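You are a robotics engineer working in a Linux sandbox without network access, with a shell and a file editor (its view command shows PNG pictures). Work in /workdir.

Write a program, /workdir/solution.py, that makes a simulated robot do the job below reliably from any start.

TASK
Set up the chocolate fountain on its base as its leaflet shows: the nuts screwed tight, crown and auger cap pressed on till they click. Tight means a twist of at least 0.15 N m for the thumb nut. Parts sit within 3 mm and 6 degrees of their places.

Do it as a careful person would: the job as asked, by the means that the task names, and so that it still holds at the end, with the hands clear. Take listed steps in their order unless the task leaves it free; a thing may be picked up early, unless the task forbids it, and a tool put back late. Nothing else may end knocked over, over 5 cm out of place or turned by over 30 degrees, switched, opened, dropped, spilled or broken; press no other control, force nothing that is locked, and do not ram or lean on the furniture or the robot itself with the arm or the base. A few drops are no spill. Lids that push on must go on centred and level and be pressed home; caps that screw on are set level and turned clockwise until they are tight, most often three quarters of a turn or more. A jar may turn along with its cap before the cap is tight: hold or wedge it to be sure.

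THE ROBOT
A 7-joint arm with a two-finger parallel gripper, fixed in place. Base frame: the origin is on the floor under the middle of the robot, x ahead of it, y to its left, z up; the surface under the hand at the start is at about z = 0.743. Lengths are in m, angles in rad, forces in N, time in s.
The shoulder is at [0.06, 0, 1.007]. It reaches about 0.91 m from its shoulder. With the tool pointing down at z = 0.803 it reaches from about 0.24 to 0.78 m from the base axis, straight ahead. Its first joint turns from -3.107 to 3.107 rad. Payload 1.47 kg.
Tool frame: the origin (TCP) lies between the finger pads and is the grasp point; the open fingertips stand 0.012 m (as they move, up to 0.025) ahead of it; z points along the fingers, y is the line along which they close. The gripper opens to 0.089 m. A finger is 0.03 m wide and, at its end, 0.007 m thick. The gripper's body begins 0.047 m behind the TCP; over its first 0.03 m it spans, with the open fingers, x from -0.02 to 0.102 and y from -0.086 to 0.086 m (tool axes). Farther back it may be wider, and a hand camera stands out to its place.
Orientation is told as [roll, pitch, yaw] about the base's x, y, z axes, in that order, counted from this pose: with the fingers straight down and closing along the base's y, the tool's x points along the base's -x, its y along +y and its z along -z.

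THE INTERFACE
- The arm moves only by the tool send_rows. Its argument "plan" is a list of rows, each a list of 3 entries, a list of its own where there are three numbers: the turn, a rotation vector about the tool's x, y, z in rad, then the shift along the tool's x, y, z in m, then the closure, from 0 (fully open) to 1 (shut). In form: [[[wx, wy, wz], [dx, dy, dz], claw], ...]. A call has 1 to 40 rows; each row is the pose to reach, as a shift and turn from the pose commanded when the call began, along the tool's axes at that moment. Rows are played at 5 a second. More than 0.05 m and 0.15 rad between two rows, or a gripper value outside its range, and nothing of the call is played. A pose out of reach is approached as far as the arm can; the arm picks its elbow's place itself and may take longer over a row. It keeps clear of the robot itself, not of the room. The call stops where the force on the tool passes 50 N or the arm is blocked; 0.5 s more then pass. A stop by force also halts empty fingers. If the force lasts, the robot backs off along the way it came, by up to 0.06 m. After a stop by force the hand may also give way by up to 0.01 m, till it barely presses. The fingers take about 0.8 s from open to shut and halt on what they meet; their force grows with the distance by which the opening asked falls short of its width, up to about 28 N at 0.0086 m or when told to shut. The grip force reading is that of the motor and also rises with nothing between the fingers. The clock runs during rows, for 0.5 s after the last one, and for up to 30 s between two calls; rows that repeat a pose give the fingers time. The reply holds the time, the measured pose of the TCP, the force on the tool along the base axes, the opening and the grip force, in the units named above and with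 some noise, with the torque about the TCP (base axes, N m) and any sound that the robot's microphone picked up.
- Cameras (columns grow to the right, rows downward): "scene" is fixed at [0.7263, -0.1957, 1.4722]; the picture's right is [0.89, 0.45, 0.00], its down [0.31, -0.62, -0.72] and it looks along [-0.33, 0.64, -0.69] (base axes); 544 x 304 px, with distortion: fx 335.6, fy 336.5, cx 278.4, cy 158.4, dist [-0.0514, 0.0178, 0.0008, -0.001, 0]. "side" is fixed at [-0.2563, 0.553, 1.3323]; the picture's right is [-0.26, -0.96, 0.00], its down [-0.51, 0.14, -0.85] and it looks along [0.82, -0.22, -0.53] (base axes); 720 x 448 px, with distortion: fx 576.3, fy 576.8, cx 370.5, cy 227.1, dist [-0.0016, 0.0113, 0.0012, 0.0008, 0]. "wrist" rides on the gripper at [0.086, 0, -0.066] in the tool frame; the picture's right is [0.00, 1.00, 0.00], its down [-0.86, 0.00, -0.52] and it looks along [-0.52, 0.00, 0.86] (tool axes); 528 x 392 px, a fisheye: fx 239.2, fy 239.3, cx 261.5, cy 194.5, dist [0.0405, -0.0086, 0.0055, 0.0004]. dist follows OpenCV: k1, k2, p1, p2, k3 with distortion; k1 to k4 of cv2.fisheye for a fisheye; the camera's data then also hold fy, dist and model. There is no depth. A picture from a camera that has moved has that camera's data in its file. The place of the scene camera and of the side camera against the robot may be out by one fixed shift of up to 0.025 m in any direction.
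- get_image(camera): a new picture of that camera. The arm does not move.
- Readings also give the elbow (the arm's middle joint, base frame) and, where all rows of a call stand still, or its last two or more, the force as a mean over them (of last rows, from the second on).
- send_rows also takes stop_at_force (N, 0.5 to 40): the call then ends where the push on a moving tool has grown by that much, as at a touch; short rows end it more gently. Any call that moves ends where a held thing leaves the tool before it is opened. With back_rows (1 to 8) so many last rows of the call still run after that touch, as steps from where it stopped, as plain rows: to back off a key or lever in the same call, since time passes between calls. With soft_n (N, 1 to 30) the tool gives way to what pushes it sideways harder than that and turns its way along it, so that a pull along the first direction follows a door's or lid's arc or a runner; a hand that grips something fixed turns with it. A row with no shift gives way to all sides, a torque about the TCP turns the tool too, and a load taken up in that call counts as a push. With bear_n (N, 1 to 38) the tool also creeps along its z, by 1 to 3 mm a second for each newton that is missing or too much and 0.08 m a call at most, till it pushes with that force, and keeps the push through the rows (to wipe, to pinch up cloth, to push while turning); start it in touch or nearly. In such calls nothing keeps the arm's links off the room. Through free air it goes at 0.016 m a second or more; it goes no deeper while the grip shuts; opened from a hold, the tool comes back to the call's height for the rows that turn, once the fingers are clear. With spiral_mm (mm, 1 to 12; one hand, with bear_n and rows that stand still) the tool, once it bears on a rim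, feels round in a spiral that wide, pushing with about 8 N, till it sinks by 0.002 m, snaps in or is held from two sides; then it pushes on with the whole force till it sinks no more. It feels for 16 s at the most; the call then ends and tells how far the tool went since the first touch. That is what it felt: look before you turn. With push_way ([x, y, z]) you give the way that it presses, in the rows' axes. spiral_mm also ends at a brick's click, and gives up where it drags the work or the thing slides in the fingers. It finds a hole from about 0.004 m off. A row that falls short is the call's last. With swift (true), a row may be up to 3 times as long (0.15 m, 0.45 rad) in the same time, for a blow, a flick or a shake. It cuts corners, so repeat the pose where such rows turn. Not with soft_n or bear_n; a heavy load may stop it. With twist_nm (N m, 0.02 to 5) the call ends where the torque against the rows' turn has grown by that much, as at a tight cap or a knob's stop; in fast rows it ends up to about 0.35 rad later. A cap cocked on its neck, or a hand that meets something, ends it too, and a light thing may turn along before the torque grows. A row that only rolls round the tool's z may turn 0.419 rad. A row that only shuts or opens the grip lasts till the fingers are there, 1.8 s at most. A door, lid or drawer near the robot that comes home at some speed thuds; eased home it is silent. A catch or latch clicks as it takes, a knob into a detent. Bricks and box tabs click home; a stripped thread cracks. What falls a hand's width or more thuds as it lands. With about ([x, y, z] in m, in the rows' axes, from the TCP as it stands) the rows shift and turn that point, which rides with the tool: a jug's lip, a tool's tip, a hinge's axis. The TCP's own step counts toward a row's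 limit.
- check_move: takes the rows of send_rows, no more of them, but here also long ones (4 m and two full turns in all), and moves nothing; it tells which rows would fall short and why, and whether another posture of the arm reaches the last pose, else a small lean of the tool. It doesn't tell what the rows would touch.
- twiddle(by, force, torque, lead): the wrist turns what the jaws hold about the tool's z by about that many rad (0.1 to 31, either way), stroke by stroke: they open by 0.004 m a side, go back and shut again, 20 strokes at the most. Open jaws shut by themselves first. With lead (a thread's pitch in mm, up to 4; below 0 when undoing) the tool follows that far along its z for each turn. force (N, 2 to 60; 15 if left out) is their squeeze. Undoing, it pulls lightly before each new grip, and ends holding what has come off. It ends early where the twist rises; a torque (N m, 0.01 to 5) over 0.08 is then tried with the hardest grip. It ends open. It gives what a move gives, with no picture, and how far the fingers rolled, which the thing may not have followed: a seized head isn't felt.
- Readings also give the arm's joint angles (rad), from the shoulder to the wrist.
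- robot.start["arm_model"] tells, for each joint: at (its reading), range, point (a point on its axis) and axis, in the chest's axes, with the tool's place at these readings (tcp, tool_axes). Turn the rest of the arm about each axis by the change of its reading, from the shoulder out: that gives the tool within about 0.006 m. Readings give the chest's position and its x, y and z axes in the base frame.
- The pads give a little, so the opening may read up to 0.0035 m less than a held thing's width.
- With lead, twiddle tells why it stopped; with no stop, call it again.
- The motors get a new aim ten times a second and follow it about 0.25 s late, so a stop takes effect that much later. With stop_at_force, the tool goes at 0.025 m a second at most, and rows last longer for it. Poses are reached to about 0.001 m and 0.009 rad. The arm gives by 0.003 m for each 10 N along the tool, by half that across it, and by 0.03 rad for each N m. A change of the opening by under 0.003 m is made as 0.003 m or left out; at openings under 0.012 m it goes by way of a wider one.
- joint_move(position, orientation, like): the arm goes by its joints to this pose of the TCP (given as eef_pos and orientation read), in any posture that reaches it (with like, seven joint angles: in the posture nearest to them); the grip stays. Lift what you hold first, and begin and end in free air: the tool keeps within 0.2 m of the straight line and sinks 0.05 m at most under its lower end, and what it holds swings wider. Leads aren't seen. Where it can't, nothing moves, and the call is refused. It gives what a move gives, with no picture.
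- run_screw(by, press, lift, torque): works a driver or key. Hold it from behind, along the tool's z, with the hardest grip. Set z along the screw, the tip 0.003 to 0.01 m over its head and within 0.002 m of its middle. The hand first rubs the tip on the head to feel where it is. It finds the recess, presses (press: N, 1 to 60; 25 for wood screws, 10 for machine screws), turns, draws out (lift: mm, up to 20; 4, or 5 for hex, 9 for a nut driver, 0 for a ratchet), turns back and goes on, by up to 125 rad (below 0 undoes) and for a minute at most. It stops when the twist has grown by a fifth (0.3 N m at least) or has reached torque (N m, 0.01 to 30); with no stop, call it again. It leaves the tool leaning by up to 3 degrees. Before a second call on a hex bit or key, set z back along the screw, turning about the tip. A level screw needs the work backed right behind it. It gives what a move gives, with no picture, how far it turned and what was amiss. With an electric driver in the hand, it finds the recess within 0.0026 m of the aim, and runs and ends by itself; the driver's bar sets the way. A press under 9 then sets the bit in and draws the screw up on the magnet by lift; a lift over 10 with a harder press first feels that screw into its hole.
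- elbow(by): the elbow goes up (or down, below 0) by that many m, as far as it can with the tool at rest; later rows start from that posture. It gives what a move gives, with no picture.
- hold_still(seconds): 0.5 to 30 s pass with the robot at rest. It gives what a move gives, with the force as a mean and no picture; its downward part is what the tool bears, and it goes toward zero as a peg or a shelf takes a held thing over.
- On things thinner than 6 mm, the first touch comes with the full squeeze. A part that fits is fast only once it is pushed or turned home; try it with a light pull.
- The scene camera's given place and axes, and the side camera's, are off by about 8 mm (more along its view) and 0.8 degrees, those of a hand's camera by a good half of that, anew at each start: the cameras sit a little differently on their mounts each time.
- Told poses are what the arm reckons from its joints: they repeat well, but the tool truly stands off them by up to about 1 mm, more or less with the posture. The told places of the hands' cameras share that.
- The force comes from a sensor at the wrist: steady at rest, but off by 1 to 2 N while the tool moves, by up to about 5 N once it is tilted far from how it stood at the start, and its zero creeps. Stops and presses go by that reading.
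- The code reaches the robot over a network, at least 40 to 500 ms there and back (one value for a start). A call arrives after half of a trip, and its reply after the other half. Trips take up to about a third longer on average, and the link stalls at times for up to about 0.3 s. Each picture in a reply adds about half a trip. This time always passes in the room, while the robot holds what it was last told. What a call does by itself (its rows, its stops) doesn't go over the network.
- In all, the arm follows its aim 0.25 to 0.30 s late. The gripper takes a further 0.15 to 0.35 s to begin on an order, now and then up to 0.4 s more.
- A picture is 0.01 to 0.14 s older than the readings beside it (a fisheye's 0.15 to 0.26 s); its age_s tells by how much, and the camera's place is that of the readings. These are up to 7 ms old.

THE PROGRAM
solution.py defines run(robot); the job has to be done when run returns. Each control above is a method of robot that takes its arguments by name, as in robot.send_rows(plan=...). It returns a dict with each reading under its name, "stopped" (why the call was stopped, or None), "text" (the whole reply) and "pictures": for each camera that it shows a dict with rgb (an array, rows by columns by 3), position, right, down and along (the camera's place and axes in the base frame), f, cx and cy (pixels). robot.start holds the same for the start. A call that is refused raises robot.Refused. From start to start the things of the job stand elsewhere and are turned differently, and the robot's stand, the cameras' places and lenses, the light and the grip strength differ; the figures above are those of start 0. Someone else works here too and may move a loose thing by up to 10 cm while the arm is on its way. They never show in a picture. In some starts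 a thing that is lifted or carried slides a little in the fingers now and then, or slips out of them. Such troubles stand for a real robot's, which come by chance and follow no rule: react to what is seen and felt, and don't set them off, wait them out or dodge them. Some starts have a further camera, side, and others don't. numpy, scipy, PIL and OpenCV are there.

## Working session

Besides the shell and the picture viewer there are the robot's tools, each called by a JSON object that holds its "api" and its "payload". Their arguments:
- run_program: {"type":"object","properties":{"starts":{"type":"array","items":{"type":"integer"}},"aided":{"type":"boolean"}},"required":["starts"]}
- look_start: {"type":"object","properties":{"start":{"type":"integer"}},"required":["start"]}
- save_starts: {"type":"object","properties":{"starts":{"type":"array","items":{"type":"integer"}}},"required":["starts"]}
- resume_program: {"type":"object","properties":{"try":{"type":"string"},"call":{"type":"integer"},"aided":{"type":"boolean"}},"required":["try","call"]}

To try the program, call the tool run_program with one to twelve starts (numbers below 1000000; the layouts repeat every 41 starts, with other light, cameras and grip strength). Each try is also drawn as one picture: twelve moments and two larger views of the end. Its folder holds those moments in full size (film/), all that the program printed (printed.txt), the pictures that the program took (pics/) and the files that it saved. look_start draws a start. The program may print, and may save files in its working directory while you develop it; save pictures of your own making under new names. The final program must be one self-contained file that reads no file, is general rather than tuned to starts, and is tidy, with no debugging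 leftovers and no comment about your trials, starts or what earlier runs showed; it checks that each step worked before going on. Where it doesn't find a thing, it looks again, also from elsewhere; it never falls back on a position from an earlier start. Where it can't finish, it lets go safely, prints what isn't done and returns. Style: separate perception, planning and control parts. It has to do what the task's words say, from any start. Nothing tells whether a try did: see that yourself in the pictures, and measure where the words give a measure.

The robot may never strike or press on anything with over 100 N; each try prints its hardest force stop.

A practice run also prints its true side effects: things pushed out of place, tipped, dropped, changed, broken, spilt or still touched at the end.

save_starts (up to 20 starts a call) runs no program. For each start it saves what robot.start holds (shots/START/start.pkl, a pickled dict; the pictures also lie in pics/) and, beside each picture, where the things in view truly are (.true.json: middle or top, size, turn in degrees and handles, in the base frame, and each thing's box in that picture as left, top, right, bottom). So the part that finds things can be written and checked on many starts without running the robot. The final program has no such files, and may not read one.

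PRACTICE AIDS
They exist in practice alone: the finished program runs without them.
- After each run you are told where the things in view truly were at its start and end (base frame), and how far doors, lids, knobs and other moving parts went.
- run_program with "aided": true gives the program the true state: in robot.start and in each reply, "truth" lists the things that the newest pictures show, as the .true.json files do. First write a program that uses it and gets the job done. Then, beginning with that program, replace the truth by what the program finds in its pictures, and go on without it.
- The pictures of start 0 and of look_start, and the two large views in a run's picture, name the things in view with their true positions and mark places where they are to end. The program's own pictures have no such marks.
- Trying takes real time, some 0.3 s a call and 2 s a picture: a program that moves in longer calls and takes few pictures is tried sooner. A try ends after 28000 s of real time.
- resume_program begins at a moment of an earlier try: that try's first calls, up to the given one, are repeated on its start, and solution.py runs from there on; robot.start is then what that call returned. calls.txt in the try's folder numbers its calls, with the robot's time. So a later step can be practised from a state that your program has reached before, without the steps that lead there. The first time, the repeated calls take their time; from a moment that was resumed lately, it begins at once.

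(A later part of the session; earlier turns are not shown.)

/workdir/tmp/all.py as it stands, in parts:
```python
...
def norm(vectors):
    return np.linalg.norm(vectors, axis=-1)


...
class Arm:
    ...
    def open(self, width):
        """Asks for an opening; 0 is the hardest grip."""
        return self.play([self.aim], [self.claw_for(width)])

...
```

```bash
cd /workdir; cat dev/lib.py | head -120; cat dev/V; W=200 dev/L 028_start23 | head -70
```

```text
import pickle,glob,time,json,sys,os
_src=''.join(open(f).read() for f in sorted(glob.glob('/workdir/dev/src/*.py')))
open('/workdir/tmp/all.py','w').write(_src)
exec(compile(_src,'/workdir/tmp/all.py','exec'))
np.set_printoptions(suppress=True,linewidth=220,precision=2)
SHAPES={'fountain base':BASE,'shaft seal':SEAL,'fountain auger':AUGER,'fountain tower':TOWER,'crumb screen':SCREEN,'thumb nut':NUT,'fountain crown':CROWN,'auger cap':CAP,**{t.name:t for t in TIERS}}
def true_thing(t):
    s=SHAPES.get(t['name'])
    if s is None: return None
    c=np.array(t['centre']); y=t['yaw']*DEG; z=t['foot_top_z'][0] if t['tilt']<2 else c[2]-s.top/2
    if s is BASE: z+=0.072
    if s in(BASE,TOWER): y+=np.pi/2
    if s is TOWER: c=c-0.0113*direction(y)
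    th=Thing(s,upright([c[0],c[1],z],y)); th.tilt=t['tilt']; return th
def start_truth(n):
    T={}
    for f in glob.glob(f'/workdir/shots/{n}/pics/*.true.json'):
        for t in json.load(open(f))['things']: T[(t['name'],tuple(t['centre']))]=t
    return [x for x in map(true_thing,T.values()) if x]
def load(run,mount=CAMERA_MOUNT):
    V=[]
    for e in pickle.load(open(f'/workdir/runs/{run}/log.pkl','rb')):
        if 'wrist' in e[1]['pictures']:
            v=View(e[1]['pictures']['wrist'],Pose(e[2],e[3]),e[4] if len(e)>4 else FULL_OPENING,mount); v.tag=e[0]; v.rep=e[1]; V.append(v)
    return V
def mount_of(x): return nudged(CAMERA_MOUNT,np.array(x)*1e-3)
def mount_x(m): d=CAMERA_MOUNT.inverse()@m; return np.r_[d.p,rotation_vector(d.R)]*1e3
def overlay(v,things,others=(),scale=4,half=None,size=None,plain=False,text=''):
    P=np.concatenate([t.edges(v.camera.p)[0] for t in things]); seen=v.sees(P,list(things)+list(others)); uv=v.pixels(P)
    lo,hi=uv.min(0),uv.max(0); c=(lo+hi)/2; half=half or (hi-lo).max()/2+6
    if size: scale=size/(2*half)
    n=int(round(2*half*scale)); M=np.array([[scale,0,-(c[0]-half)*scale],[0,scale,-(c[1]-half)*scale]])
    im=cv2.warpAffine(v.rgb[...,::-1],M,(n,n),flags=cv2.INTER_CUBIC)
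    if not plain:
        for u in uv[seen]: cv2.circle(im,tuple(int(a) for a in (M@[*u,1])*16),13,(0,255,0),-1,cv2.LINE_AA,4)
    cv2.putText(im,text,(3,14),0,.45,(0,255,255)); return im
def sheet(ims,cols,name='a'):
    ims=list(ims); ims+=[ims[0]*0]*(-len(ims)%cols)
    cv2.imwrite(f'/workdir/tmp/{name}.png',np.vstack([np.hstack(ims[i:i+cols]) for i in range(0,len(ims),cols)]))
ALL={s.name:s for s in [BASE,SEAL,AUGER,TOWER,NUT,SCREEN,CROWN,CAP]+TIERS}
def lv(run,k):
    d=pickle.load(open(glob.glob(f'/workdir/runs/{run}*/v{k:03d}.pkl')[0] if '_' not in run else f'/workdir/runs/{run}/v{k:03d}.pkl','rb'))
    data=dict(rgb=d['rgb'],f=d['focus'][0],fy=d['focus'][1],cx=d['centre'][0],cy=d['centre'][1],model='fisheye',dist=d['bend'],position=[0,0,0],right=[1,0,0],down=[0,1,0],along=[0,0,1])
    v=View(data,Pose(*d['tool']),d['width'],Pose(*d['mount'])); v.d=d; v.k=k; v.things=[]
    for name,p,R,role in d['things']: t=Thing(ALL[name],Pose(p,R)); t.role=role; v.things.append(t)
    v.built=[t for t in v.things if t.role=='built']; v.held=([t for t in v.things if t.role=='held'] or [None])[0]; v.loose=[t for t in v.things if t.role=='loose']
    v.truth=d['truth'] or []; v.mat=Pose(*d['mat']); return v
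def nviews(run): return len(glob.glob(f'/workdir/runs/{run}/v*.pkl'))
def full(v,things=None,scale=1.0,plain=False):
    things=v.things if things is None else things
    im=cv2.resize(v.rgb[...,::-1],None,fx=scale,fy=scale,interpolation=cv2.INTER_CUBIC)
    if things and not plain:
        P=np.concatenate([t.edges(v.camera.p)[0] for t in things]); uv=v.pixels(P[v.sees(P,v.things)])
        for u in uv: cv2.circle(im,tuple(int(a) for a in ((u+.5)*scale-.5)*16),10,(0,255,0),-1,cv2.LINE_AA,4)
    cv2.putText(im,f"v{v.k} c{v.d['call']}",(3,14),0,.45,(0,255,255)); return im
def planner_of(v,n):
    s=pickle.load(open(f'/workdir/shots/{n%41}/start.pkl','rb')); K=Kinematics(s); sc=Scene(); sc.mat=v.mat; sc.unknown=0; sc.built=v.built; sc.loose=v.loose; sc.mat_colour=v.d['mat_colour']; return K,sc,Planner(K,sc)
#!/usr/bin/env python3
# V run cols scale [plain] [crop=x0,y0,x1,y1] k...   -> tmp/a.png
exec(open('/workdir/dev/lib.py').read())
a=sys.argv[1:]; run,cols,sc=a[0],int(a[1]),float(a[2]); a=a[3:]; plain='plain' in a; a=[x for x in a if x!='plain']; crop=None
if a[0].startswith('crop='): crop=[int(int(x)*sc) for x in a.pop(0)[5:].split(',')]
ims=[]
for k in a:
    r,k=k.split(':') if ':' in k else (run,k)
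    v=lv(r,int(k)); im=full(v,scale=sc,plain=plain)
    if crop: im=im[crop[1]:crop[3],crop[0]:crop[2]].copy(); cv2.putText(im,f"v{v.k} c{v.d['call']}",(3,14),0,.45,(0,255,255))
    ims.append(im)
sheet(ims,cols)
 0 0.0 > fit_next
 0 0.0 > survey [shaft seal auger tower thumb nut thumb nut thumb nut crumb screen largest tier large tier small tier smallest tier crown auger cap]
 19 32.2 < survey [<base [570.5 419. 814.6] t0.0 y45.4 s0.54> <tower [455.1 585.4 742.8] t0.2 y1.1 s0.58> <crumb screen [285.4 442.7 742.7] t0.2 s0.59> <smallest tier [510.8 250.7 742.5] t0.3 s
 19 32.2 > pick <shaft seal [445.6 350.8 742.3] t3.9 s0.80> seat[570.5 419. 814.6]
 19 32.2 > come_down P[444.5 349.3 839.1]h50/4 0.0350
 21 66.1 < come_down cpu0
 24 69.2 = refit <shaft seal [445.6 350.8 742.3] t3.9 s0.80> -> <shaft seal [445.2 349.7 742.5] t0.2 s0.75> True
 27 73.1 = refit <shaft seal [445.2 349.7 742.5] t0.2 s0.75> -> <shaft seal [445.2 349.7 742.5] t0.2 s0.00> False
 27 73.1 TROUBLE pick the shaft seal is no longer where it was
 27 73.1 > recover
 30 78.3 < recover cpu0
 30 78.3 > fit_next
 30 78.3 > survey [shaft seal auger tower thumb nut thumb nut thumb nut crumb screen largest tier large tier small tier smallest tier crown auger cap]
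 45 102.5 = fit_fountain <base [570.5 419. 814.6] t0.0 y45.4 s0.54> -> <base [570.5 418.7 814.7] t0.0 y45.9 s0.54> 0.6258
 45 102.5 = fit_fountain <base [570.5 418.7 814.6] t0.0 y45.4 s0.54> -> <base [570.5 418.7 814.7] t0.0 y45.9 s0.54> 0.6256
 45 102.5 < survey [<base [570.5 418.7 814.7] t0.0 y45.9 s0.54> <tower [455.1 584.8 742.3] t0.1 y0.9 s0.61> <crumb screen [285.5 442.5 742.8] t0.0 s0.61> <smallest tier [510.9 250.6 742.7] t0.2 s
 45 102.5 > fallen_onto seat[570.5 418.7 814.7]
 45 102.5 < fallen_onto cpu0
 45 102.5 > pick <shaft seal [445.6 350.7 743. ] t4.4 s0.81> seat[570.5 418.7 814.7]
 45 102.5 > come_down P[444.4 349.1 839.7]h50/4 0.0350
 47 133.2 < come_down cpu0
 50 136.3 = refit <shaft seal [445.6 350.7 743. ] t4.4 s0.81> -> <shaft seal [445.2 349.9 743.1] t0.7 s0.74> True
 53 140.2 = refit <shaft seal [445.2 349.9 743.1] t0.7 s0.74> -> <shaft seal [445.2 349.9 743.1] t0.7 s0.00> False
 53 140.2 TROUBLE pick the shaft seal is no longer where it was
 53 140.2 > recover
 56 145.2 < recover cpu0
 56 145.2 > fit_next
 56 145.2 > survey [shaft seal auger tower thumb nut thumb nut thumb nut crumb screen largest tier large tier small tier smallest tier crown auger cap]
 72 170.5 = fit_fountain <base [570.5 418.7 814.7] t0.0 y45.9 s0.54> -> <base [570.5 418.9 814.9] t0.0 y45.7 s0.54> 0.6220
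 72 170.5 = fit_fountain <base [570.6 418.9 814.7] t0.0 y45.9 s0.54> -> <base [570.5 418.9 814.9] t0.0 y45.7 s0.54> 0.6213
 72 170.5 < survey [<base [570.5 418.9 814.9] t0.0 y45.7 s0.54> <tower [455.7 584.9 742.3] t0.2 y1.0 s0.63> <crumb screen [285.5 442.5 742.6] t0.2 s0.61> <crown [354. 338.7 743.3] t0.2 s0.67> <s
 72 170.5 > fallen_onto seat[570.5 418.9 814.9]
 72 170.5 < fallen_onto cpu0
 72 170.5 > pick <shaft seal [445.8 351.5 742.8] t7.8 s0.83> seat[570.5 418.9 814.9]
 72 170.5 > come_down P[444.9 348.9 842.3]h40/5 0.0350
 74 199.3 < come_down cpu0
 77 202.4 = refit <shaft seal [445.8 351.5 742.8] t7.8 s0.83> -> <shaft seal [445.3 350.3 742.9] t7.0 s0.81> True
 80 206.4 = refit <shaft seal [445.3 350.3 742.9] t7.0 s0.81> -> <shaft seal [445.3 350.3 742.9] t7.0 s0.00> False
 80 206.4 TROUBLE pick the shaft seal is no longer where it was
 80 206.4 > recover
 83 211.4 < recover cpu0
 83 211.4 > fit_next
 83 211.4 > survey [shaft seal auger tower thumb nut thumb nut thumb nut crumb screen largest tier large tier small tier smallest tier crown auger cap]
 99 236.7 = fit_fountain <base [570.5 418.9 814.9] t0.0 y45.7 s0.54> -> <base [570.6 418.7 814.9] t0.0 y46.0 s0.54> 0.6254
 99 236.7 = fit_fountain <base [570.7 418.7 814.9] t0.0 y45.7 s0.54> -> <base [570.6 418.7 814.9] t0.0 y46.0 s0.54> 0.6253
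 99 236.7 < survey [<base [570.6 418.7 814.9] t0.0 y46.0 s0.54> <tower [455.4 584.5 742.7] t0.1 y0.8 s0.58> <crumb screen [285.8 442.6 742.9] t0.1 s0.61> <smallest tier [511. 250.6 742.9] t0.1 s
 99 236.7 > fallen_onto seat[570.6 418.7 814.9]
 99 236.7 < fallen_onto cpu0
 99 236.7 > pick <shaft seal [445.9 351.1 743.1] t5.6 s0.83> seat[570.6 418.7 814.9]
 99 236.7 > come_down P[445.4 349.6 842.7]h40/7 0.0350
 101 265.9 < come_down cpu0
 104 269.0 = refit <shaft seal [445.9 351.1 743.1] t5.6 s0.83> -> <shaft seal [445.4 350. 743.2] t6.1 s0.81> True
 107 272.9 = refit <shaft seal [445.4 350. 743.2] t6.1 s0.81> -> <shaft seal [445.4 350. 743.2] t6.1 s0.00> False
 107 272.9 TROUBLE pick the shaft seal is no longer where it was
 107 272.9 > recover
 110 278.2 < recover cpu0
 110 278.2 > fit_next
 110 278.2 > survey [shaft seal auger tower thumb nut thumb nut thumb nut crumb screen largest tier large tier small tier smallest tier crown auger cap]
 126 303.6 = fit_fountain <base [570.6 418.7 814.9] t0.0 y46.0 s0.54> -> <base [570.4 419. 814.9] t0.0 y45.4 s0.54> 0.6020
 126 303.6 = fit_fountain <base [570.5 419. 814.9] t0.0 y46.0 s0.54> -> <base [570.3 419. 814.9] t0.0 y45.6 s0.54> 0.6060
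 126 303.6 < survey [<base [570.3 419. 814.9] t0.0 y45.6 s0.54> <tower [455.3 585. 742.3] t0.2 y0.9 s0.59> <crumb screen [285.4 442.8 743. ] t0.1 s0.62> <crown [354. 339.1 743.3] t0.2 s0.67> <l
 126 303.6 > fallen_onto seat[570.3 419. 814.9]
 126 303.6 < fallen_onto cpu0
 126 303.6 > pick <shaft seal [445.4 351.7 743. ] t6.7 s0.85> seat[570.3 419. 814.9]
 126 303.6 > come_down P[444.8 349.5 842.5]h40/6 0.0350
 128 332.6 < come_down cpu0
 131 335.7 = refit <shaft seal [445.4 351.7 743. ] t6.7 s0.85> -> <shaft seal [445.5 350.3 743.1] t7.0 s0.87> True
 134 339.6 = refit <shaft seal [445.5 350.3 743.1] t7.0 s0.87> -> <shaft seal [445.5 350.3 743.1] t7.0 s0.00> False
 134 339.6 TROUBLE pick the shaft seal is no longer where it was
 134 339.6 > recover
```

```bash
cd /workdir; grep -n "view\|refit" runs/028_start23/log.txt | head -12 | cut -c1-150; grep -n "view\|refit" runs/028_start22/log.txt | head -10 | cut -c1-150;  dev/V 028_start23 2 1.3 6 7 028_start22:6 028_start22:13
```

```text
8:   4    9.4    view 0
13:   7   14.0    view 1
18:  10   18.7    view 2
23:  13   23.0    view 3
28:  16   27.7    view 4
33:  19   32.2    view 5
46:  24   69.2    view 6
47:  24   69.2    = refit <shaft seal [445.6 350.8 742.3] t3.9 s0.80> -> <shaft seal [445.2 349.7 742.5] t0.2 s0.75> True
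52:  27   73.1    view 7
53:  27   73.1    = refit <shaft seal [445.2 349.7 742.5] t0.2 s0.75> -> <shaft seal [445.2 349.7 742.5] t0.2 s0.00> False
66:  33   83.3    view 8
71:  36   87.9    view 9
7:   3    6.0    view 0
13:   7   14.5    view 1
19:  11   21.7    view 2
24:  14   25.9    view 3
29:  17   30.5    view 4
34:  20   35.0    view 5
47:  25   73.4    view 6
48:  25   73.4    = refit <shaft seal [482.  391.9 743.9] t6.8 s0.82> -> <shaft seal [482.  391.9 743.9] t6.8 s0.00> False
62:  32   87.5    view 7
68:  36   96.0    view 8
```

View /workdir/tmp/a.png

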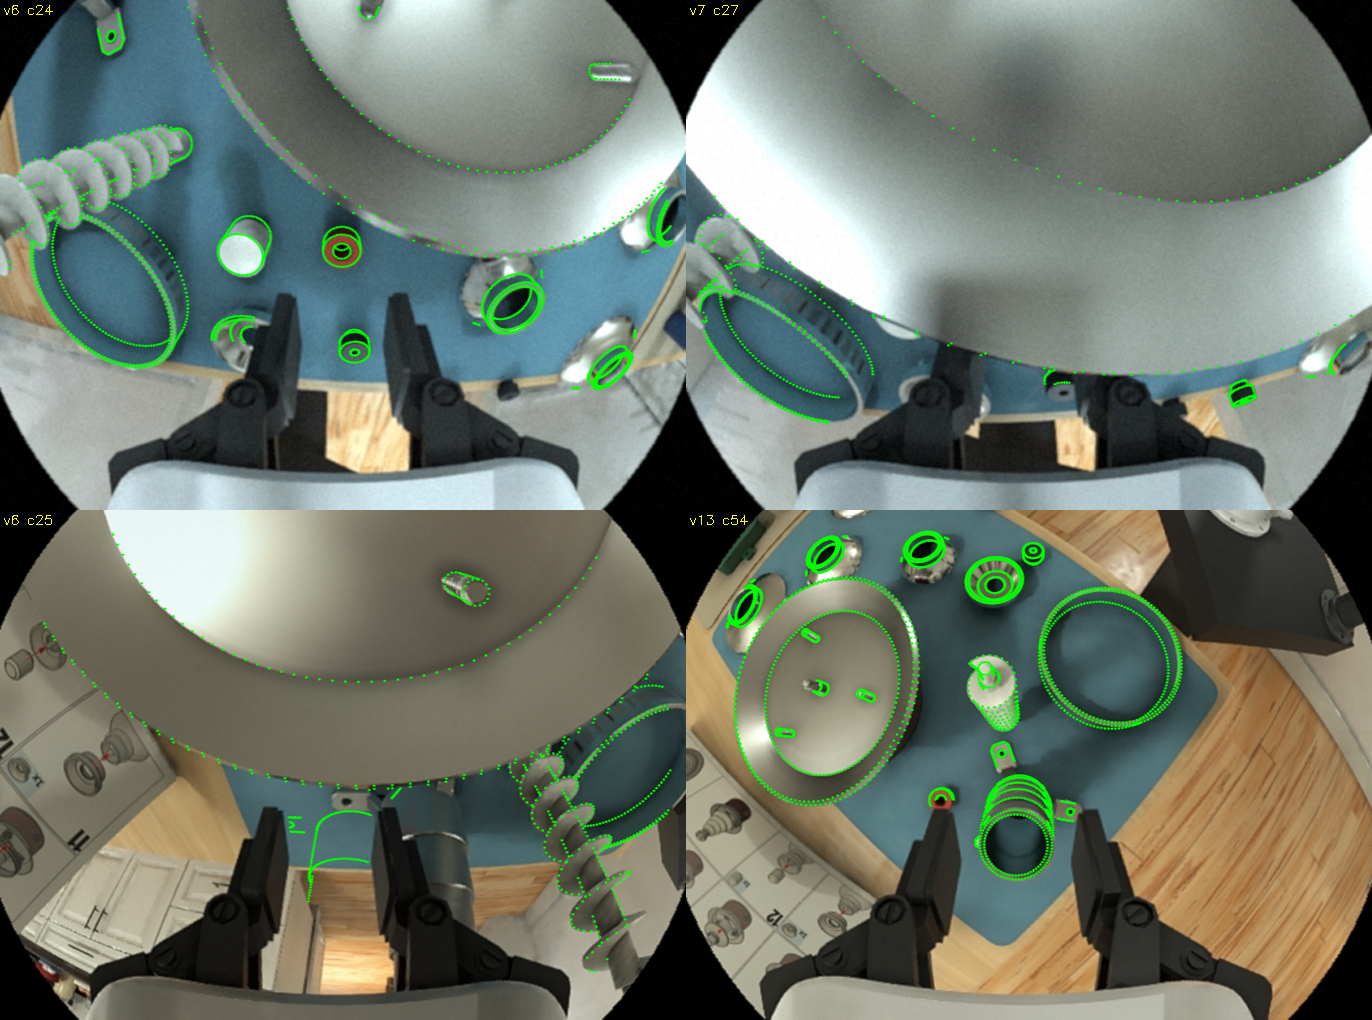

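```bash
cd /workdir; W=190 H=40 dev/T 028 9 14 18 | cut -c1-200 | head -70
```

```text
== 14
 40 = fit_fountain <base [535. 454.3 814.5] t0.0 y44.4 s0.61> 0.6053
 40 = fit_fountain <base [535. 454.3 814.5] t0.0 y44.4 s0.61> 0.6057
 40 < survey [<base [535. 454.3 814.5] t0.0 y44.4 s0.61> <tower [438.1 612.2 742.8] t0.1 y-53.6 s0.61> <crumb screen [252.8 450.5 742.5] t0.3 s0.68> <smallest tier [451.3 277.9 743.4] t0.4 s
 40 > pick <shaft seal [282.5 603.4 741.9] t1.1 s0.79> seat[535. 454.3 814.5]
 40 > come_down P[282.2 603.9 838.7]h-60/1 0.0350
 42 < come_down
 46 = refit <shaft seal [282.7 603.9 742.1] t1.1 s0.79> True
 49 = refit <shaft seal [282.8 603.8 742.6] t1.2 s0.61> True
 53 TROUBLE pick the shaft seal did not come up: stopped in row 2: the held thing left the tool; the commanded pose is now the measured one
 104 = fit_fountain <base [535.1 454.3 814.6] t0.0 y45.0 s0.61> 0.6227
 104 < survey [<base [535.1 454.3 814.6] t0.0 y45.0 s0.61> <tower [438.2 612.2 742.8] t0.1 y-53.5 s0.63> <crumb screen [252.8 450.6 742.4] t0.2 s0.68> <smallest tier [451.7 277.8 742.9] t0.3
 104 > fallen_onto seat[535.1 454.3 814.6]
 104 < fallen_onto
 104 > pick <shaft seal [282.8 603.3 742.2] t1.8 s0.79> seat[535.1 454.3 814.6]
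 104 > come_down P[283. 604.1 839. ]h-30/2 0.0350
 106 < come_down
 110 = refit <shaft seal [282.8 604.3 742.2] t1.5 s0.82> True
 113 = refit <shaft seal [282.8 604.3 742.2] t1.5 s0.00> False
 113 TROUBLE pick the shaft seal is no longer where it was
== 18
 18 < survey [<base [535.8 322.3 815.9] t0.0 y47.1 s0.67> <tower [382. 501.6 743.3] t0.2 y-55.5 s0.66> <crumb screen [249.2 336.3 743.9] t0.3 s0.68> <smallest tier [475.4 161.6 744.1] t0.6 s
 18 > pick <shaft seal [379.6 190.4 744.5] t2.1 s0.86> seat[535.8 322.3 815.9]
 18 > come_down P[380.3 190.8 844.1]h260/10 0.0350
 20 < come_down
 23 = refit <shaft seal [381.2 190.7 744.4] t1.7 s0.80> True
 26 = refit <shaft seal [381.2 190.7 743.5] t1.7 s0.78> True
 30 TROUBLE pick the shaft seal did not come up: stopped in row 3: the held thing left the tool; the commanded pose is now the measured one
 82 = fit_fountain <base [535.9 322.3 816.3] t0.0 y47.0 s0.67> 0.7103
 82 < survey [<base [535.9 322.3 816.3] t0.0 y47.0 s0.67> <tower [381.9 501.3 743.7] t0.1 y-55.6 s0.68> <crumb screen [249.4 336. 743.1] t0.2 s0.72> <smallest tier [475.5 161.5 743.3] t0.3 s
 82 > fallen_onto seat[535.9 322.3 816.3]
 82 < fallen_onto
 82 > pick <shaft seal [379.3 189.9 743.8] t2.5 s0.84> seat[535.9 322.3 816.3]
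 82 > come_down P[379.9 190. 843.4]h260/10 0.0350
 84 < come_down
 87 = refit <shaft seal [380.7 190.9 743.8] t1.8 s0.83> True
 90 = refit <shaft seal [380.7 190.9 743.7] t1.6 s0.79> True
 94 TROUBLE pick the fingers did not close well on the shaft seal
```

```bash
cd /workdir; for s in 28 12 15 22; do echo == $s; grep -n -B7 "TROUBLE.*\(left\|come up\)" runs/028_start$s/log.txt | cut -c1-230 | sed 's/ q \[[^]]*\]//' | head -9; done
```

```text
== 28
695- 422  938.2    = refit <largest tier [ 605.4 -303.4  743.2] t0.5 s0.82> -> <largest tier [ 605.5 -303.4  743.3] t0.5 s0.79> True
696- 422  938.2    > travel P[ 597.  -313.8  811.1]h50/62
697- 423  940.4     . send 6  [ 597.1 -313.4  810.8] F [ 0.2  0.4 -0.3] T-0.02 h-130.3 w 68.4 g 0 e1.14
698- 423  940.4    < travel   cpu0
699- 424  942.4    . send 7 {'stop_at_force': 4.0} [ 596.4 -314.4  786.1] F [ 0.2  0.3 -0.8] T-0.01 h-130.3 w 68.4 g 0 e1.13
700- 425  944.1    . send 1  [ 596.3 -314.5  786.2] F [-0.2  0.2 -0.3] T-0.01 h-130.3 w 54.4 g 28 e1.13
701- 426  945.8    . send 7  [ 596.7 -314.3  826.5] F [ 0.3  0.4 -0.8] T-0.01 h-130.2 w 43.6 g 0 e1.15 stopped in row 7: the held thing left the tool; the commanded pose is now the measured o
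702: 426  945.8    TROUBLE pick the largest tier did not come up: stopped in row 7: the held thing left the tool; the commanded pose is now the measured one
== 12
942- 582 1301.3    . hold 0  [605.1  84.1 827.8] F [-0.2  0.5 -0.6] T-0.04 h97.7 w 50.3 g 28 e1.20
943- 583 1301.3    view 61
944- 583 1301.3    = fit_held <large tier [608.3  73.9 782.3] t2.1 s0.61> -> <large tier [608.   73.9 782.7] t1.8 s0.51> 0.5060
945- 583 1301.3   < pick   cpu2
946- 583 1301.3   > bring seat[589.4 363.5 881.2]
947- 583 1301.3    > travel P[ 581.6  371.7 1040.6]h-46/55
948- 584 1303.3     . send 17  [604.9  84.4 994.4] F [-0.2  0.4 -0.2] T-0.04 h97.7 w 5.5 g 3 e1.25 heard: thud stopped in row 5: the held thing left the tool; the commanded pose is now the me
949: 584 1303.3     TROUBLE travel the large tier left the fingers
== 15
782- 465 1146.0    . hold 0  [722.8 239.6 827. ] F [-0.4  1.3  0.2] T-0.05 h-90.3 w 54.5 g 28 e1.11
783- 466 1146.0    view 54
784- 466 1146.0    = fit_held <largest tier [722.8 253.2 784. ] t0.2 s0.79> -> <largest tier [722.9 252.9 784.3] t0.1 s0.68> 0.6841
785- 466 1146.0   < pick   cpu2
786- 466 1146.0   > bring seat[563.9 376.9 852.6]
787- 466 1146.0    > travel P[ 567.6  364.1 1039. ]h106/62
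788- 467 1148.3     . send 16  [722.1 238.9 993.2] F [-0.7  1.2  1.1] T-0.08 h-89.5 w 0.0 g 19 e1.18 stopped in row 5: the held thing left the tool; the commanded pose is now the measured one
789: 467 1148.3     TROUBLE travel the largest tier left the fingers
== 22
1442- 833 2050.0    . hold 0  [601.8 -17.9 828.6] F [ 0.6  0.  -1.8] T-0.04 h68.7 w 50.7 g 28 e1.16
1443- 834 2050.0    view 113
1444- 834 2050.0    = fit_held <large tier [599.1 -27.4 784. ] t1.7 s0.69> -> <large tier [598.9 -27.5 783.9] t1.3 s0.55> 0.5512
1445- 834 2050.0   < pick   cpu2
1446- 834 2050.0   > bring seat[551.2 282.3 881.4]
1447- 834 2050.0    > travel P[ 548.5  292.8 1040.4]h-75/55
1448- 835 2052.4     . send 18  [601.6 -18.3 985.6] F [ 0.7  0.2 -1.3] T-0.05 h69.1 w 22.4 g 2 e1.21 heard: thud stopped in row 5: the held thing left the tool; the commanded pose is now the 
1449: 835 2052.4     TROUBLE travel the large tier left the fingers
```

```bash
cd /workdir; grep -H "held thing left" runs/02[5678]_start*/log.txt | grep -v TROUBLE | sed 's/ q \[[^]]*\]//; s/runs\///; s/log.txt//; s/; the comm.*//' | cut -c1-190 | head -30; cat > dev/t56.py <<'E'
exec(open('/workdir/dev/lib.py').read())
import re
for f in sorted(glob.glob('/workdir/runs/02[678]_start*/log.txt')):
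    out=[]
    for l in open(f):
        m=re.search(r'^\s*(\d+).*= fit_held <([a-z ]+) \[([^]]*)\] t([\d.]+).*?-> <[a-z ]+ \[([^]]*)\] t([\d.]+).* s([\d.]+)>',l)
        if m:
            a,b=np.array(m[3].split(),float),np.array(m[5].split(),float)
            if norm(a-b)>2.5 or abs(float(m[4])-float(m[6]))>4: out.append(f"{m[1]}:{m[2]} d{np.round(b-a,1).tolist()} t{m[4]}>{m[6]}")
    print(f.split('/')[3],'; '.join(out)[:260])
E
python3 dev/t56.py
```

```text
026_start0/: 698 1665.1     . send 9  [ 546.9  436.9 1032.5] F [-0.2  0.3 -0.3] T0.01 h-140.1 w 4.0 g 0 stopped in row 9: the held thing left the tool
026_start1/:  65  109.8    . send 15  [609.5 391.6 865.5] F [-0.2  0.   0.1] T0.00 h89.9 w 12.1 g 0 stopped in row 15: the held thing left the tool
026_start1/: 702 1478.6     . send 16  [ 602.8  390.8 1031.2] F [1.1 0.8 1.6] T0.01 h-140.1 w 4.0 g 0 stopped in row 15: the held thing left the tool
026_start2/: 741 1551.7     . send 11  [ 504.5  425.1 1031.4] F [-0.5  0.9  0.6] T-0.02 h169.9 w 4.1 g 0 stopped in row 11: the held thing left the tool
026_start3/: 723 1505.9     . send 8  [ 549.4 -216.  1030.6] F [-0.9  0.  -0.1] T0.01 h50.1 w 0.0 g 7 stopped in row 7: the held thing left the tool
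026_start4/:  28   64.4    . send 1  [504.7 125.6 769.2] F [ 0.1 -0.4  0.2] T0.00 h-100.0 w 17.5 g 22 stopped in row 1: the held thing left the tool
026_start4/: 666 1430.2     . send 9  [ 549.  -106.  1032.1] F [ 0.6 -1.1 -0.2] T0.01 h-49.8 w 4.1 g 0 stopped in row 9: the held thing left the tool
026_start5/: 682 1482.8     . send 10  [ 531.8  397.2 1029.1] F [-0.4  0.3 -0.3] T-0.01 h-130.0 w 0.0 g 0 stopped in row 9: the held thing left the tool
026_start7/: 848 1780.2     . send 8  [ 550.1 -105.  1031.3] F [0.  1.2 0. ] T-0.01 h99.7 w 3.9 g 0 stopped in row 7: the held thing left the tool
026_start8/: 645 1597.6     . send 7  [ 550.9 -156.2 1030.3] F [0.  0.2 1. ] T0.01 h-49.9 w 4.0 g 0 stopped in row 6: the held thing left the tool
027_start10/: 746 1539.0     . send 15  [ 639.6  368.  1032.1] F [-0.2  0.2  0. ] T0.00 h-150.0 w 3.8 g 0 e1.21 stopped in row 15: the held thing left the tool
027_start11/: 763 1633.9     . send 2  [ 649.6  307.2 1026.3] F [ 0.  -0.4  0.7] T0.00 h-150.1 w 0.0 g 1 e1.21 stopped in row 2: the held thing left the tool
027_start11/: 800 1696.8     . send 11  [ 648.9  307.  1030.7] F [ 0.1 -0.5 -0.6] T-0.01 h-150.1 w 4.0 g 0 e1.20 stopped in row 11: the held thing left the tool
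027_start12/: 578 1335.8     . send 40  [ 553.1  167.3 1169.5] F [0.2 0.9 0.1] T-0.13 h155.9 w 6.2 g 2 e1.30 heard: thud stopped in row 16: the held thing left the tool
027_start13/: 597 1376.0     . send 10  [ 496.8  339.2 1029.7] F [ 1.6  2.2 -2.3] T0.00 h-129.8 w 0.0 g 0 e1.28 stopped in row 9: the held thing left the tool
027_start14/: 111  283.5    . send 2  [531.8 451.9 860.7] F [-0.7  0.   1.1] T-0.07 h-30.3 w 12.4 g 25 e1.19 stopped in row 2: the held thing left the tool
027_start14/: 112  284.6    . send 4  [531.3 452.3 861.3] F [-0.9 -0.5 -0.4] T-0.01 h-30.4 w 12.8 g 1 e1.19 stopped in row 2: the held thing left the tool
027_start16/: 963 2129.3     . send 13  [ 636.5  343.2 1030.7] F [ 0.5 -1.  -0.5] T0.02 h-150.0 w 1.1 g 0 e1.22 stopped in row 13: the held thing left the tool
027_start20/: 654 1411.5     . send 10  [ 552.3  -95.8 1031.7] F [0.5 0.  0.4] T0.00 h-60.1 w 1.6 g 0 e1.29 stopped in row 10: the held thing left the tool
027_start21/: 651 1543.6     . send 8  [ 608.6  -52.5 1030.4] F [-1.   0.6 -0.2] T-0.02 h-70.1 w 3.9 g 0 e1.28 stopped in row 8: the held thing left the tool
027_start24/: 801 1775.1     . send 8  [ 598.9  397.  1029.5] F [-0.9  0.4 -1. ] T0.01 h-140.0 w 4.1 g 0 e1.19 stopped in row 7: the held thing left the tool
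027_start7/: 661 1475.5     . send 2  [ 549.3 -106.8 1025.4] F [0.1 0.7 1. ] T0.01 h99.8 w 0.0 g 0 e1.29 stopped in row 2: the held thing left the tool
027_start7/: 683 1518.0     . send 5  [ 548.4 -105.6 1030.8] F [ 0.1  0.9 -0.3] T-0.01 h100.0 w 3.9 g 0 e1.30 stopped in row 5: the held thing left the tool
027_start9/: 609 1333.5     . send 7  [ 549.4 -206.2 1031.4] F [-0.5  1.2  0.8] T0.00 h-179.9 w 3.6 g 0 e1.29 stopped in row 7: the held thing left the tool
028_start12/: 584 1303.3     . send 17  [604.9  84.4 994.4] F [-0.2  0.4 -0.2] T-0.04 h97.7 w 5.5 g 3 e1.25 heard: thud stopped in row 5: the held thing left the tool
028_start14/:  53  162.7    . send 7  [283.7 603.7 781.5] F [-0.1 -0.2  0. ] T0.00 h120.1 w 19.6 g 2 e1.17 stopped in row 2: the held thing left the tool
028_start15/: 467 1148.3     . send 16  [722.1 238.9 993.2] F [-0.7  1.2  1.1] T-0.08 h-89.5 w 0.0 g 19 e1.18 stopped in row 5: the held thing left the tool
028_start18/:  30   80.2    . send 7  [380.  191.3 787.9] F [-0.1  0.2  0.3] T0.00 h80.0 w 24.3 g 2 e1.29 stopped in row 3: the held thing left the tool
028_start18/:  93  256.1    . send 1  [380.7 191.5 773.8] F [-0.1  0.5  0.5] T0.02 h79.9 w 28.5 g 0 e1.29 stopped in row 1: the held thing left the tool
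028_start18/: 815 1790.3     . send 11  [ 523.8  315.7 1031.7] F [ 0.  -0.1  0.5] T0.00 h140.1 w 12.9 g 0 e1.27 stopped in row 10: the held thing left the tool
026_start0 53:shaft seal d[-1.1, -1.1, -2.3] t0.0>2.6; 497:crumb screen d[-1.7, 2.0, -1.2] t0.1>0.8
026_start1 
026_start10 30:shaft seal d[-1.9, 1.0, -2.4] t2.2>4.3; 1288:crumb screen d[0.2, -0.7, 2.6] t0.4>1.1
026_start2 502:crumb screen d[3.4, 1.7, 5.4] t0.2>0.7
026_start20 103:tower d[-1.0, 4.4, -0.2] t0.2>1.7; 327:thumb nut d[0.2, 0.6, 1.2] t3.1>7.2
026_start3 36:shaft seal d[2.1, 0.4, -3.7] t0.2>1.4; 112:tower d[-8.0, -22.7, 12.1] t0.1>11.6; 128:tower d[-0.6, 2.6, -8.0] t0.2>1.2; 492:crumb screen d[-0.4, -2.6, 3.8] t0.3>2.1; 505:crumb screen d[2.9, 1.2, -7.4] t5.3>4.2; 529:crumb screen d[1.7, -2.1, -0.9] t0.2>1.1
026_start4 35:shaft seal d[-2.0, 0.3, -1.8] t0.1>5.5; 395:crumb screen d[3.0, -2.4, -0.4] t0.2>0.3
026_start5 
026_start7 30:shaft seal d[1.0, -1.7, -2.2] t1.3>5.2; 126:tower d[8.0, 23.4, 11.8] t0.1>11.7; 143:tower d[-0.6, -0.9, 4.6] t0.4>0.2; 192:tower d[-5.7, -4.5, -0.6] t0.2>2.9; 310:tower d[1.2, 22.4, 1.4] t0.4>9.2; 620:crumb screen d[2.7, -2.1, -0.7] t0.2>0.5; 826:auger cap 
026_start8 102:tower d[5.3, 27.6, 2.1] t0.1>10.6; 396:crumb screen d[-0.5, -0.6, 2.8] t0.1>1.6; 432:crumb screen d[3.0, -2.3, -1.6] t0.3>0.8
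027_start10 514:crumb screen d[0.0, -0.7, 2.7] t0.2>1.2
027_start11 353:thumb nut d[-9.0, 7.7, -6.1] t3.3>31.7
027_start12 
027_start13 
027_start14 82:shaft seal d[-1.5, -1.3, -1.7] t0.2>5.5; 154:shaft seal d[1.6, 1.8, 0.1] t18.4>8.3; 461:thumb nut d[0.4, -0.6, 2.6] t2.0>7.7
027_start16 31:shaft seal d[3.5, -2.1, -3.4] t0.9>7.4; 514:crumb screen d[4.5, 0.9, -0.2] t0.0>0.2; 796:auger cap d[0.4, 0.3, 3.0] t0.3>4.2; 919:auger cap d[0.8, -0.3, -2.6] t2.4>2.4; 923:auger cap d[0.5, 0.3, 3.3] t0.1>3.6
027_start20 316:thumb nut d[-1.2, 0.0, -0.3] t56.5>50.3; 427:crumb screen d[-0.1, -1.1, 2.7] t0.4>1.1
027_start21 35:shaft seal d[1.6, 1.3, -2.3] t0.8>2.4; 429:crumb screen d[4.1, -3.2, -1.9] t0.4>0.7; 472:largest tier d[-0.6, 1.1, -2.5] t0.3>2.2; 504:large tier d[0.4, 0.8, -3.9] t0.1>0.8
027_start24 497:crumb screen d[3.1, -0.5, 2.3] t0.4>1.5
027_start28 
027_start7 35:shaft seal d[1.3, -2.2, -3.4] t1.7>4.6; 454:crumb screen d[-0.2, -0.9, 2.9] t0.1>1.6; 646:auger cap d[0.0, -1.0, -2.5] t2.2>2.3
027_start9 394:crumb screen d[-0.7, -1.7, 3.7] t0.3>1.8
028_start12 37:shaft seal d[-1.0, 3.4, -3.9] t0.2>4.5; 515:crumb screen d[-1.9, 1.9, 6.3] t0.1>0.6
028_start14 616:crumb screen d[-3.7, 2.1, 0.4] t0.2>0.1
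028_start15 436:crumb screen d[-3.7, 3.4, 4.3] t0.1>0.7
028_start17 
028_start18 592:crumb screen d[-0.2, 1.3, 3.0] t0.1>1.6
028_start19 37:shaft seal d[2.0, 0.5, -2.4] t0.1>3.2; 468:crumb screen d[-1.5, -4.5, -1.4] t0.3>0.1
028_start22 168:shaft seal d[0.1, -0.2, -2.6] t0.3>2.2
028_start23 
028_start25 423:crumb screen d[-0.1, 1.0, 2.8] t0.3>1.4
028_start26 453:crumb screen d[-0.4, 1.5, 2.8] t0.3>1.4
028_start28 399:crumb screen d[1.0, -5.3, -1.5] t0.0>0.5; 563:crown d[2.2, 1.9, -3.2] t0.1>1.4
028_start6 599:crumb screen d[-1.6, 2.8, 2.4] t0.3>1.7
```

```bash
cd /workdir; for s in 14 18; do echo == $s; grep -n -B5 -A7 "TROUBLE.*\(come up\|close well\)" runs/028_start$s/log.txt | grep -v "^.*[<>] " | cut -c1-250 | sed 's/ q \[[^]]*\]//' | cut -c1-170 | head -18; done
```

```text
== 14
91-  50  157.8     . send 6  [283.  603.3 794. ] F [-0.1 -0.1  0. ] T0.00 h120.1 w 35.6 g 0 e1.17
93-  51  160.1    . send 7 {'stop_at_force': 4.0} [283.5 604.  769.1] F [ 0.  -0.1  0.2] T-0.01 h120.1 w 35.6 g 0 e1.17
94-  52  161.6    . send 1  [283.5 604.  769.4] F [ 0.1 -0.2  0.2] T-0.01 h120.1 w 18.0 g 18 e1.17
95-  53  162.7    . send 7  [283.7 603.7 781.5] F [-0.1 -0.2  0. ] T0.00 h120.1 w 19.6 g 2 e1.17 stopped in row 2: the held thing left the tool; the commanded pose is now
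96:  53  162.7    TROUBLE pick the shaft seal did not come up: stopped in row 2: the held thing left the tool; the commanded pose is now the measured one
98-  54  164.6   . hold 0  [283.7 603.7 781.5] F [ 0.1 -0.2 -0.1] T-0.01 h120.1 w 18.0 g 0 e1.17
100-  55  167.1    . send 8  [283.1 603.8 876.9] F [-0.1 -0.1  0. ] T-0.01 h120.1 w 18.0 g 0 e1.20
102-  56  168.3   . hold 0  [283.2 603.7 876.7] F [-0.2 -0.1  0.1] T-0.01 h120.1 w 18.0 g 0 e1.20
103-  57  168.3   view 14
== 18
54-  27   75.6     . send 6  [381.1 191.4 798.4] F [-0.2 -0.1  0.5] T0.00 h80.0 w 35.7 g 0 e1.29
56-  28   77.9    . send 8 {'stop_at_force': 4.0} [380.  191.2 772.9] F [ 0.2 -0.1  0.8] T-0.01 h80.0 w 35.7 g 0 e1.29
57-  29   79.2    . send 1  [380.1 191.3 773.2] F [ 0.2 -0.3  1.1] T0.00 h80.0 w 18.2 g 10 e1.29
58-  30   80.2    . send 7  [380.  191.3 787.9] F [-0.1  0.2  0.3] T0.00 h80.0 w 24.3 g 2 e1.29 stopped in row 3: the held thing left the tool; the commanded pose is now 
59:  30   80.2    TROUBLE pick the shaft seal did not come up: stopped in row 3: the held thing left the tool; the commanded pose is now the measured one
61-  31   81.8   . hold 0  [380.  191.3 787.9] F [-0.2  0.2  0.3] T0.01 h80.0 w 18.2 g 0 e1.29
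63-  32   84.1    . send 8  [380.4 191.3 880.6] F [0.1 0.  0.4] T0.00 h80.0 w 18.2 g 0 e1.30
65-  33   85.2   . hold 0  [380.4 191.3 880.4] F [0.2 0.1 0.4] T0.00 h80.0 w 18.2 g 0 e1.30
66-  34   85.2   view 8
--
181-  91  251.6     . send 6  [380.1 191.6 798.5] F [-0.2  0.3  0.6] T0.03 h79.9 w 35.0 g 0 e1.29
183-  92  253.9    . send 8 {'stop_at_force': 4.0} [380.8 191.5 773.6] F [-0.2  0.5  0.6] T0.03 h79.9 w 35.0 g 0 e1.29
184-  93  256.1    . send 1  [380.7 191.5 773.8] F [-0.1  0.5  0.5] T0.02 h79.9 w 28.5 g 0 e1.29 stopped in row 1: the held thing left the tool; the commanded pose is now
185-  94  257.4    . send 1  [380.8 191.5 773.8] F [-0.2  0.5  0.8] T0.03 h79.9 w 34.6 g 0 e1.29
186:  94  257.4    TROUBLE pick the fingers did not close well on the shaft seal
188-  95  259.1   . hold 0  [380.8 191.5 773.8] F [-0.1  0.5  0.6] T0.03 h79.9 w 34.6 g 0 e1.29
189-  96  260.3   . send 1  [380.8 191.5 773.8] F [-0.1  0.5  0.6] T0.03 h79.9 w 40.3 g 0 e1.29
190-  97  262.2   . send 6  [380.6 190.7 833.5] F [0.1 0.1 0.3] T0.02 h79.9 w 40.3 g 0 e1.30
```

```bash
cd /workdir; cat > dev/t57.py <<'E'
import re,glob
for f in sorted(glob.glob('/workdir/runs/02[678]_start*/log.txt')):
    L=open(f).read().split('\n'); 
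    for i,l in enumerate(L):
        if '> pick <shaft seal' in l:
            seq=[];on=False
            for m in L[i+1:i+70]:
                if 'TROUBLE' in m or '> release' in m: break
                g=re.search(r'\. (send|hold) (\d+).* w ([\d.]+) g (\d+)',m)
                if g and 'stop_at_force' in m and float(g[3])>30 and 'send' in m and int(g[2])<10 and not seq: on=True; continue
                if g and on and (seq or float(g[3])<30): seq.append(f"{g[3]}/{g[4]}"+('!' if 'held thing' in m else ''))
            if seq: print(f.split('/')[3],' '.join(seq[:13]))
E
python3 dev/t57.py | head -50
```

```text
026_start0 20.0/5 20.0/5 20.0/5 20.0/5 20.0/5 20.0/5 20.0/4 20.0/5 20.0/5 21.6/9
026_start1 19.3/3 19.3/3 19.3/3 19.3/3 19.3/2 19.3/3 19.3/3 20.3/6
026_start10 19.9/4 19.9/4 19.9/5 19.9/4 19.9/5 19.9/5 19.9/5 21.7/9
026_start2 20.0/3 20.0/3 20.0/4 20.0/3 20.0/3 20.0/3 20.0/3 20.0/3 20.0/3 20.4/4 20.4/4 20.4/4 20.4/5
026_start20 20.0/4 20.0/3 20.0/4 20.0/3 20.0/3 20.0/3 20.0/3 21.2/7
026_start3 19.1/3 19.1/4 19.1/4 18.7/4 18.7/3 18.7/3 18.7/3 18.7/3 18.7/3 18.7/4 20.0/6 20.5/8 20.5/7
026_start4 17.5/22! 19.9/3 19.9/4 19.9/4 19.9/4 19.9/4 19.9/4 19.9/4 19.9/4 20.4/5
026_start5 19.9/3 19.9/3 19.9/3 19.9/3 19.9/3 19.9/3 19.9/4 21.7/7
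026_start7 19.2/3 19.2/3 19.2/3 19.2/3 19.2/3 19.2/2 19.2/2 20.3/6
026_start8 20.4/4 20.4/4 20.4/4 20.4/4 20.4/4 20.4/4 20.4/4 22.0/10
027_start10 19.6/4 19.6/4 19.6/4 19.6/4 19.6/4 19.6/4 19.6/4 19.6/4 20.6/6 20.6/7 20.6/6 20.6/6 20.6/7
027_start11 19.6/3 19.6/3 19.6/3 19.6/3 19.6/4 19.6/3 19.6/3 20.9/6
027_start12 19.5/3 19.5/2 19.5/3 19.5/2 19.5/2 19.5/3 19.5/3 20.3/5 20.3/5 20.3/5 20.3/4 20.3/4 20.3/4
027_start13 19.7/5 19.7/5 19.7/5 19.7/5 19.7/5 19.7/4 19.7/5 20.4/7 20.4/7 20.4/7 20.4/7
027_start14 15.9/22 34.8/0
027_start14 19.6/5 19.6/4 19.6/4 19.6/4 19.6/5 19.6/4 19.6/5 19.6/4 19.6/5 21.2/8 21.6/11 21.6/11 21.2/11
027_start14 22.0/13 22.0/13 22.0/13 22.0/13 22.0/13 22.0/13 22.0/13 22.0/13 22.0/13 22.0/13 22.0/13 22.0/13 22.0/13
027_start16 19.8/4 19.8/4 19.8/4 19.8/4 19.8/4 19.8/4 19.8/4 20.5/5 20.5/6 20.5/6 20.5/6
027_start20 20.0/3 20.0/4 20.0/3 20.0/3 20.0/3 20.0/3 20.0/3 21.2/6
027_start21 19.9/4 19.9/4 19.9/4 19.9/4 19.9/4 19.9/4 19.9/5 19.9/4 19.9/5 19.9/4 21.5/8
027_start24 19.2/3 19.2/3 19.2/3 19.2/2 19.2/3 19.2/3 19.2/3 19.2/3 20.4/5 20.4/6 20.4/5 20.4/8 20.4/8
027_start7 19.2/2 19.2/3 19.2/2 19.2/2 19.2/2 19.2/3 19.2/2 20.3/5
027_start9 20.1/4 20.1/4 20.1/4 20.1/4 20.1/3 20.1/4 20.1/4 21.9/10
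028_start12 19.9/4 19.9/4 19.9/4 19.9/4 19.9/4 19.9/4 19.9/4 19.9/4 19.9/4 21.5/7 21.8/10 21.8/9 21.8/9
028_start14 18.0/18 19.6/2!
028_start14 20.0/4 20.0/4 20.0/4 20.0/5 20.0/4 20.0/5 20.0/4 22.0/14
028_start15 20.5/5 20.5/5 20.5/5 20.5/5 20.5/5 20.5/4 20.5/5 22.1/10
028_start17 20.0/4 20.0/4 20.0/4 20.0/4 20.0/4 20.0/4 20.0/4 20.0/4 21.2/6
028_start18 18.2/10 24.3/2!
028_start18 28.5/0! 34.6/0
028_start18 19.4/3 19.4/3 19.4/3 19.4/3 19.4/3 19.4/3 19.4/4 20.5/6
028_start19 19.5/3 19.5/3 19.5/4 19.5/3 19.5/4 19.5/3 19.5/3 19.5/3 19.5/4 20.8/6 20.8/6 20.8/6 20.8/6
028_start22 20.0/3 20.0/3 20.0/4 19.5/2 19.5/2 19.5/2 19.5/2 19.5/2 19.5/3 20.3/5
028_start25 19.7/4 19.7/4 19.7/4 19.7/5 19.7/4 19.7/5 19.7/4 21.3/9
028_start26 19.7/3 19.7/4 19.7/3 19.7/3 19.7/3 19.7/3 19.7/4 21.3/9
028_start28 20.5/4 20.5/3 20.5/4 20.5/4 20.5/4 20.5/3 20.5/3 21.6/7 20.5/4 20.5/5 20.5/4 20.5/4 20.5/4
028_start6 19.2/2 19.2/2 19.2/2 19.2/2 19.2/2 19.2/3 19.2/3 20.5/5
```

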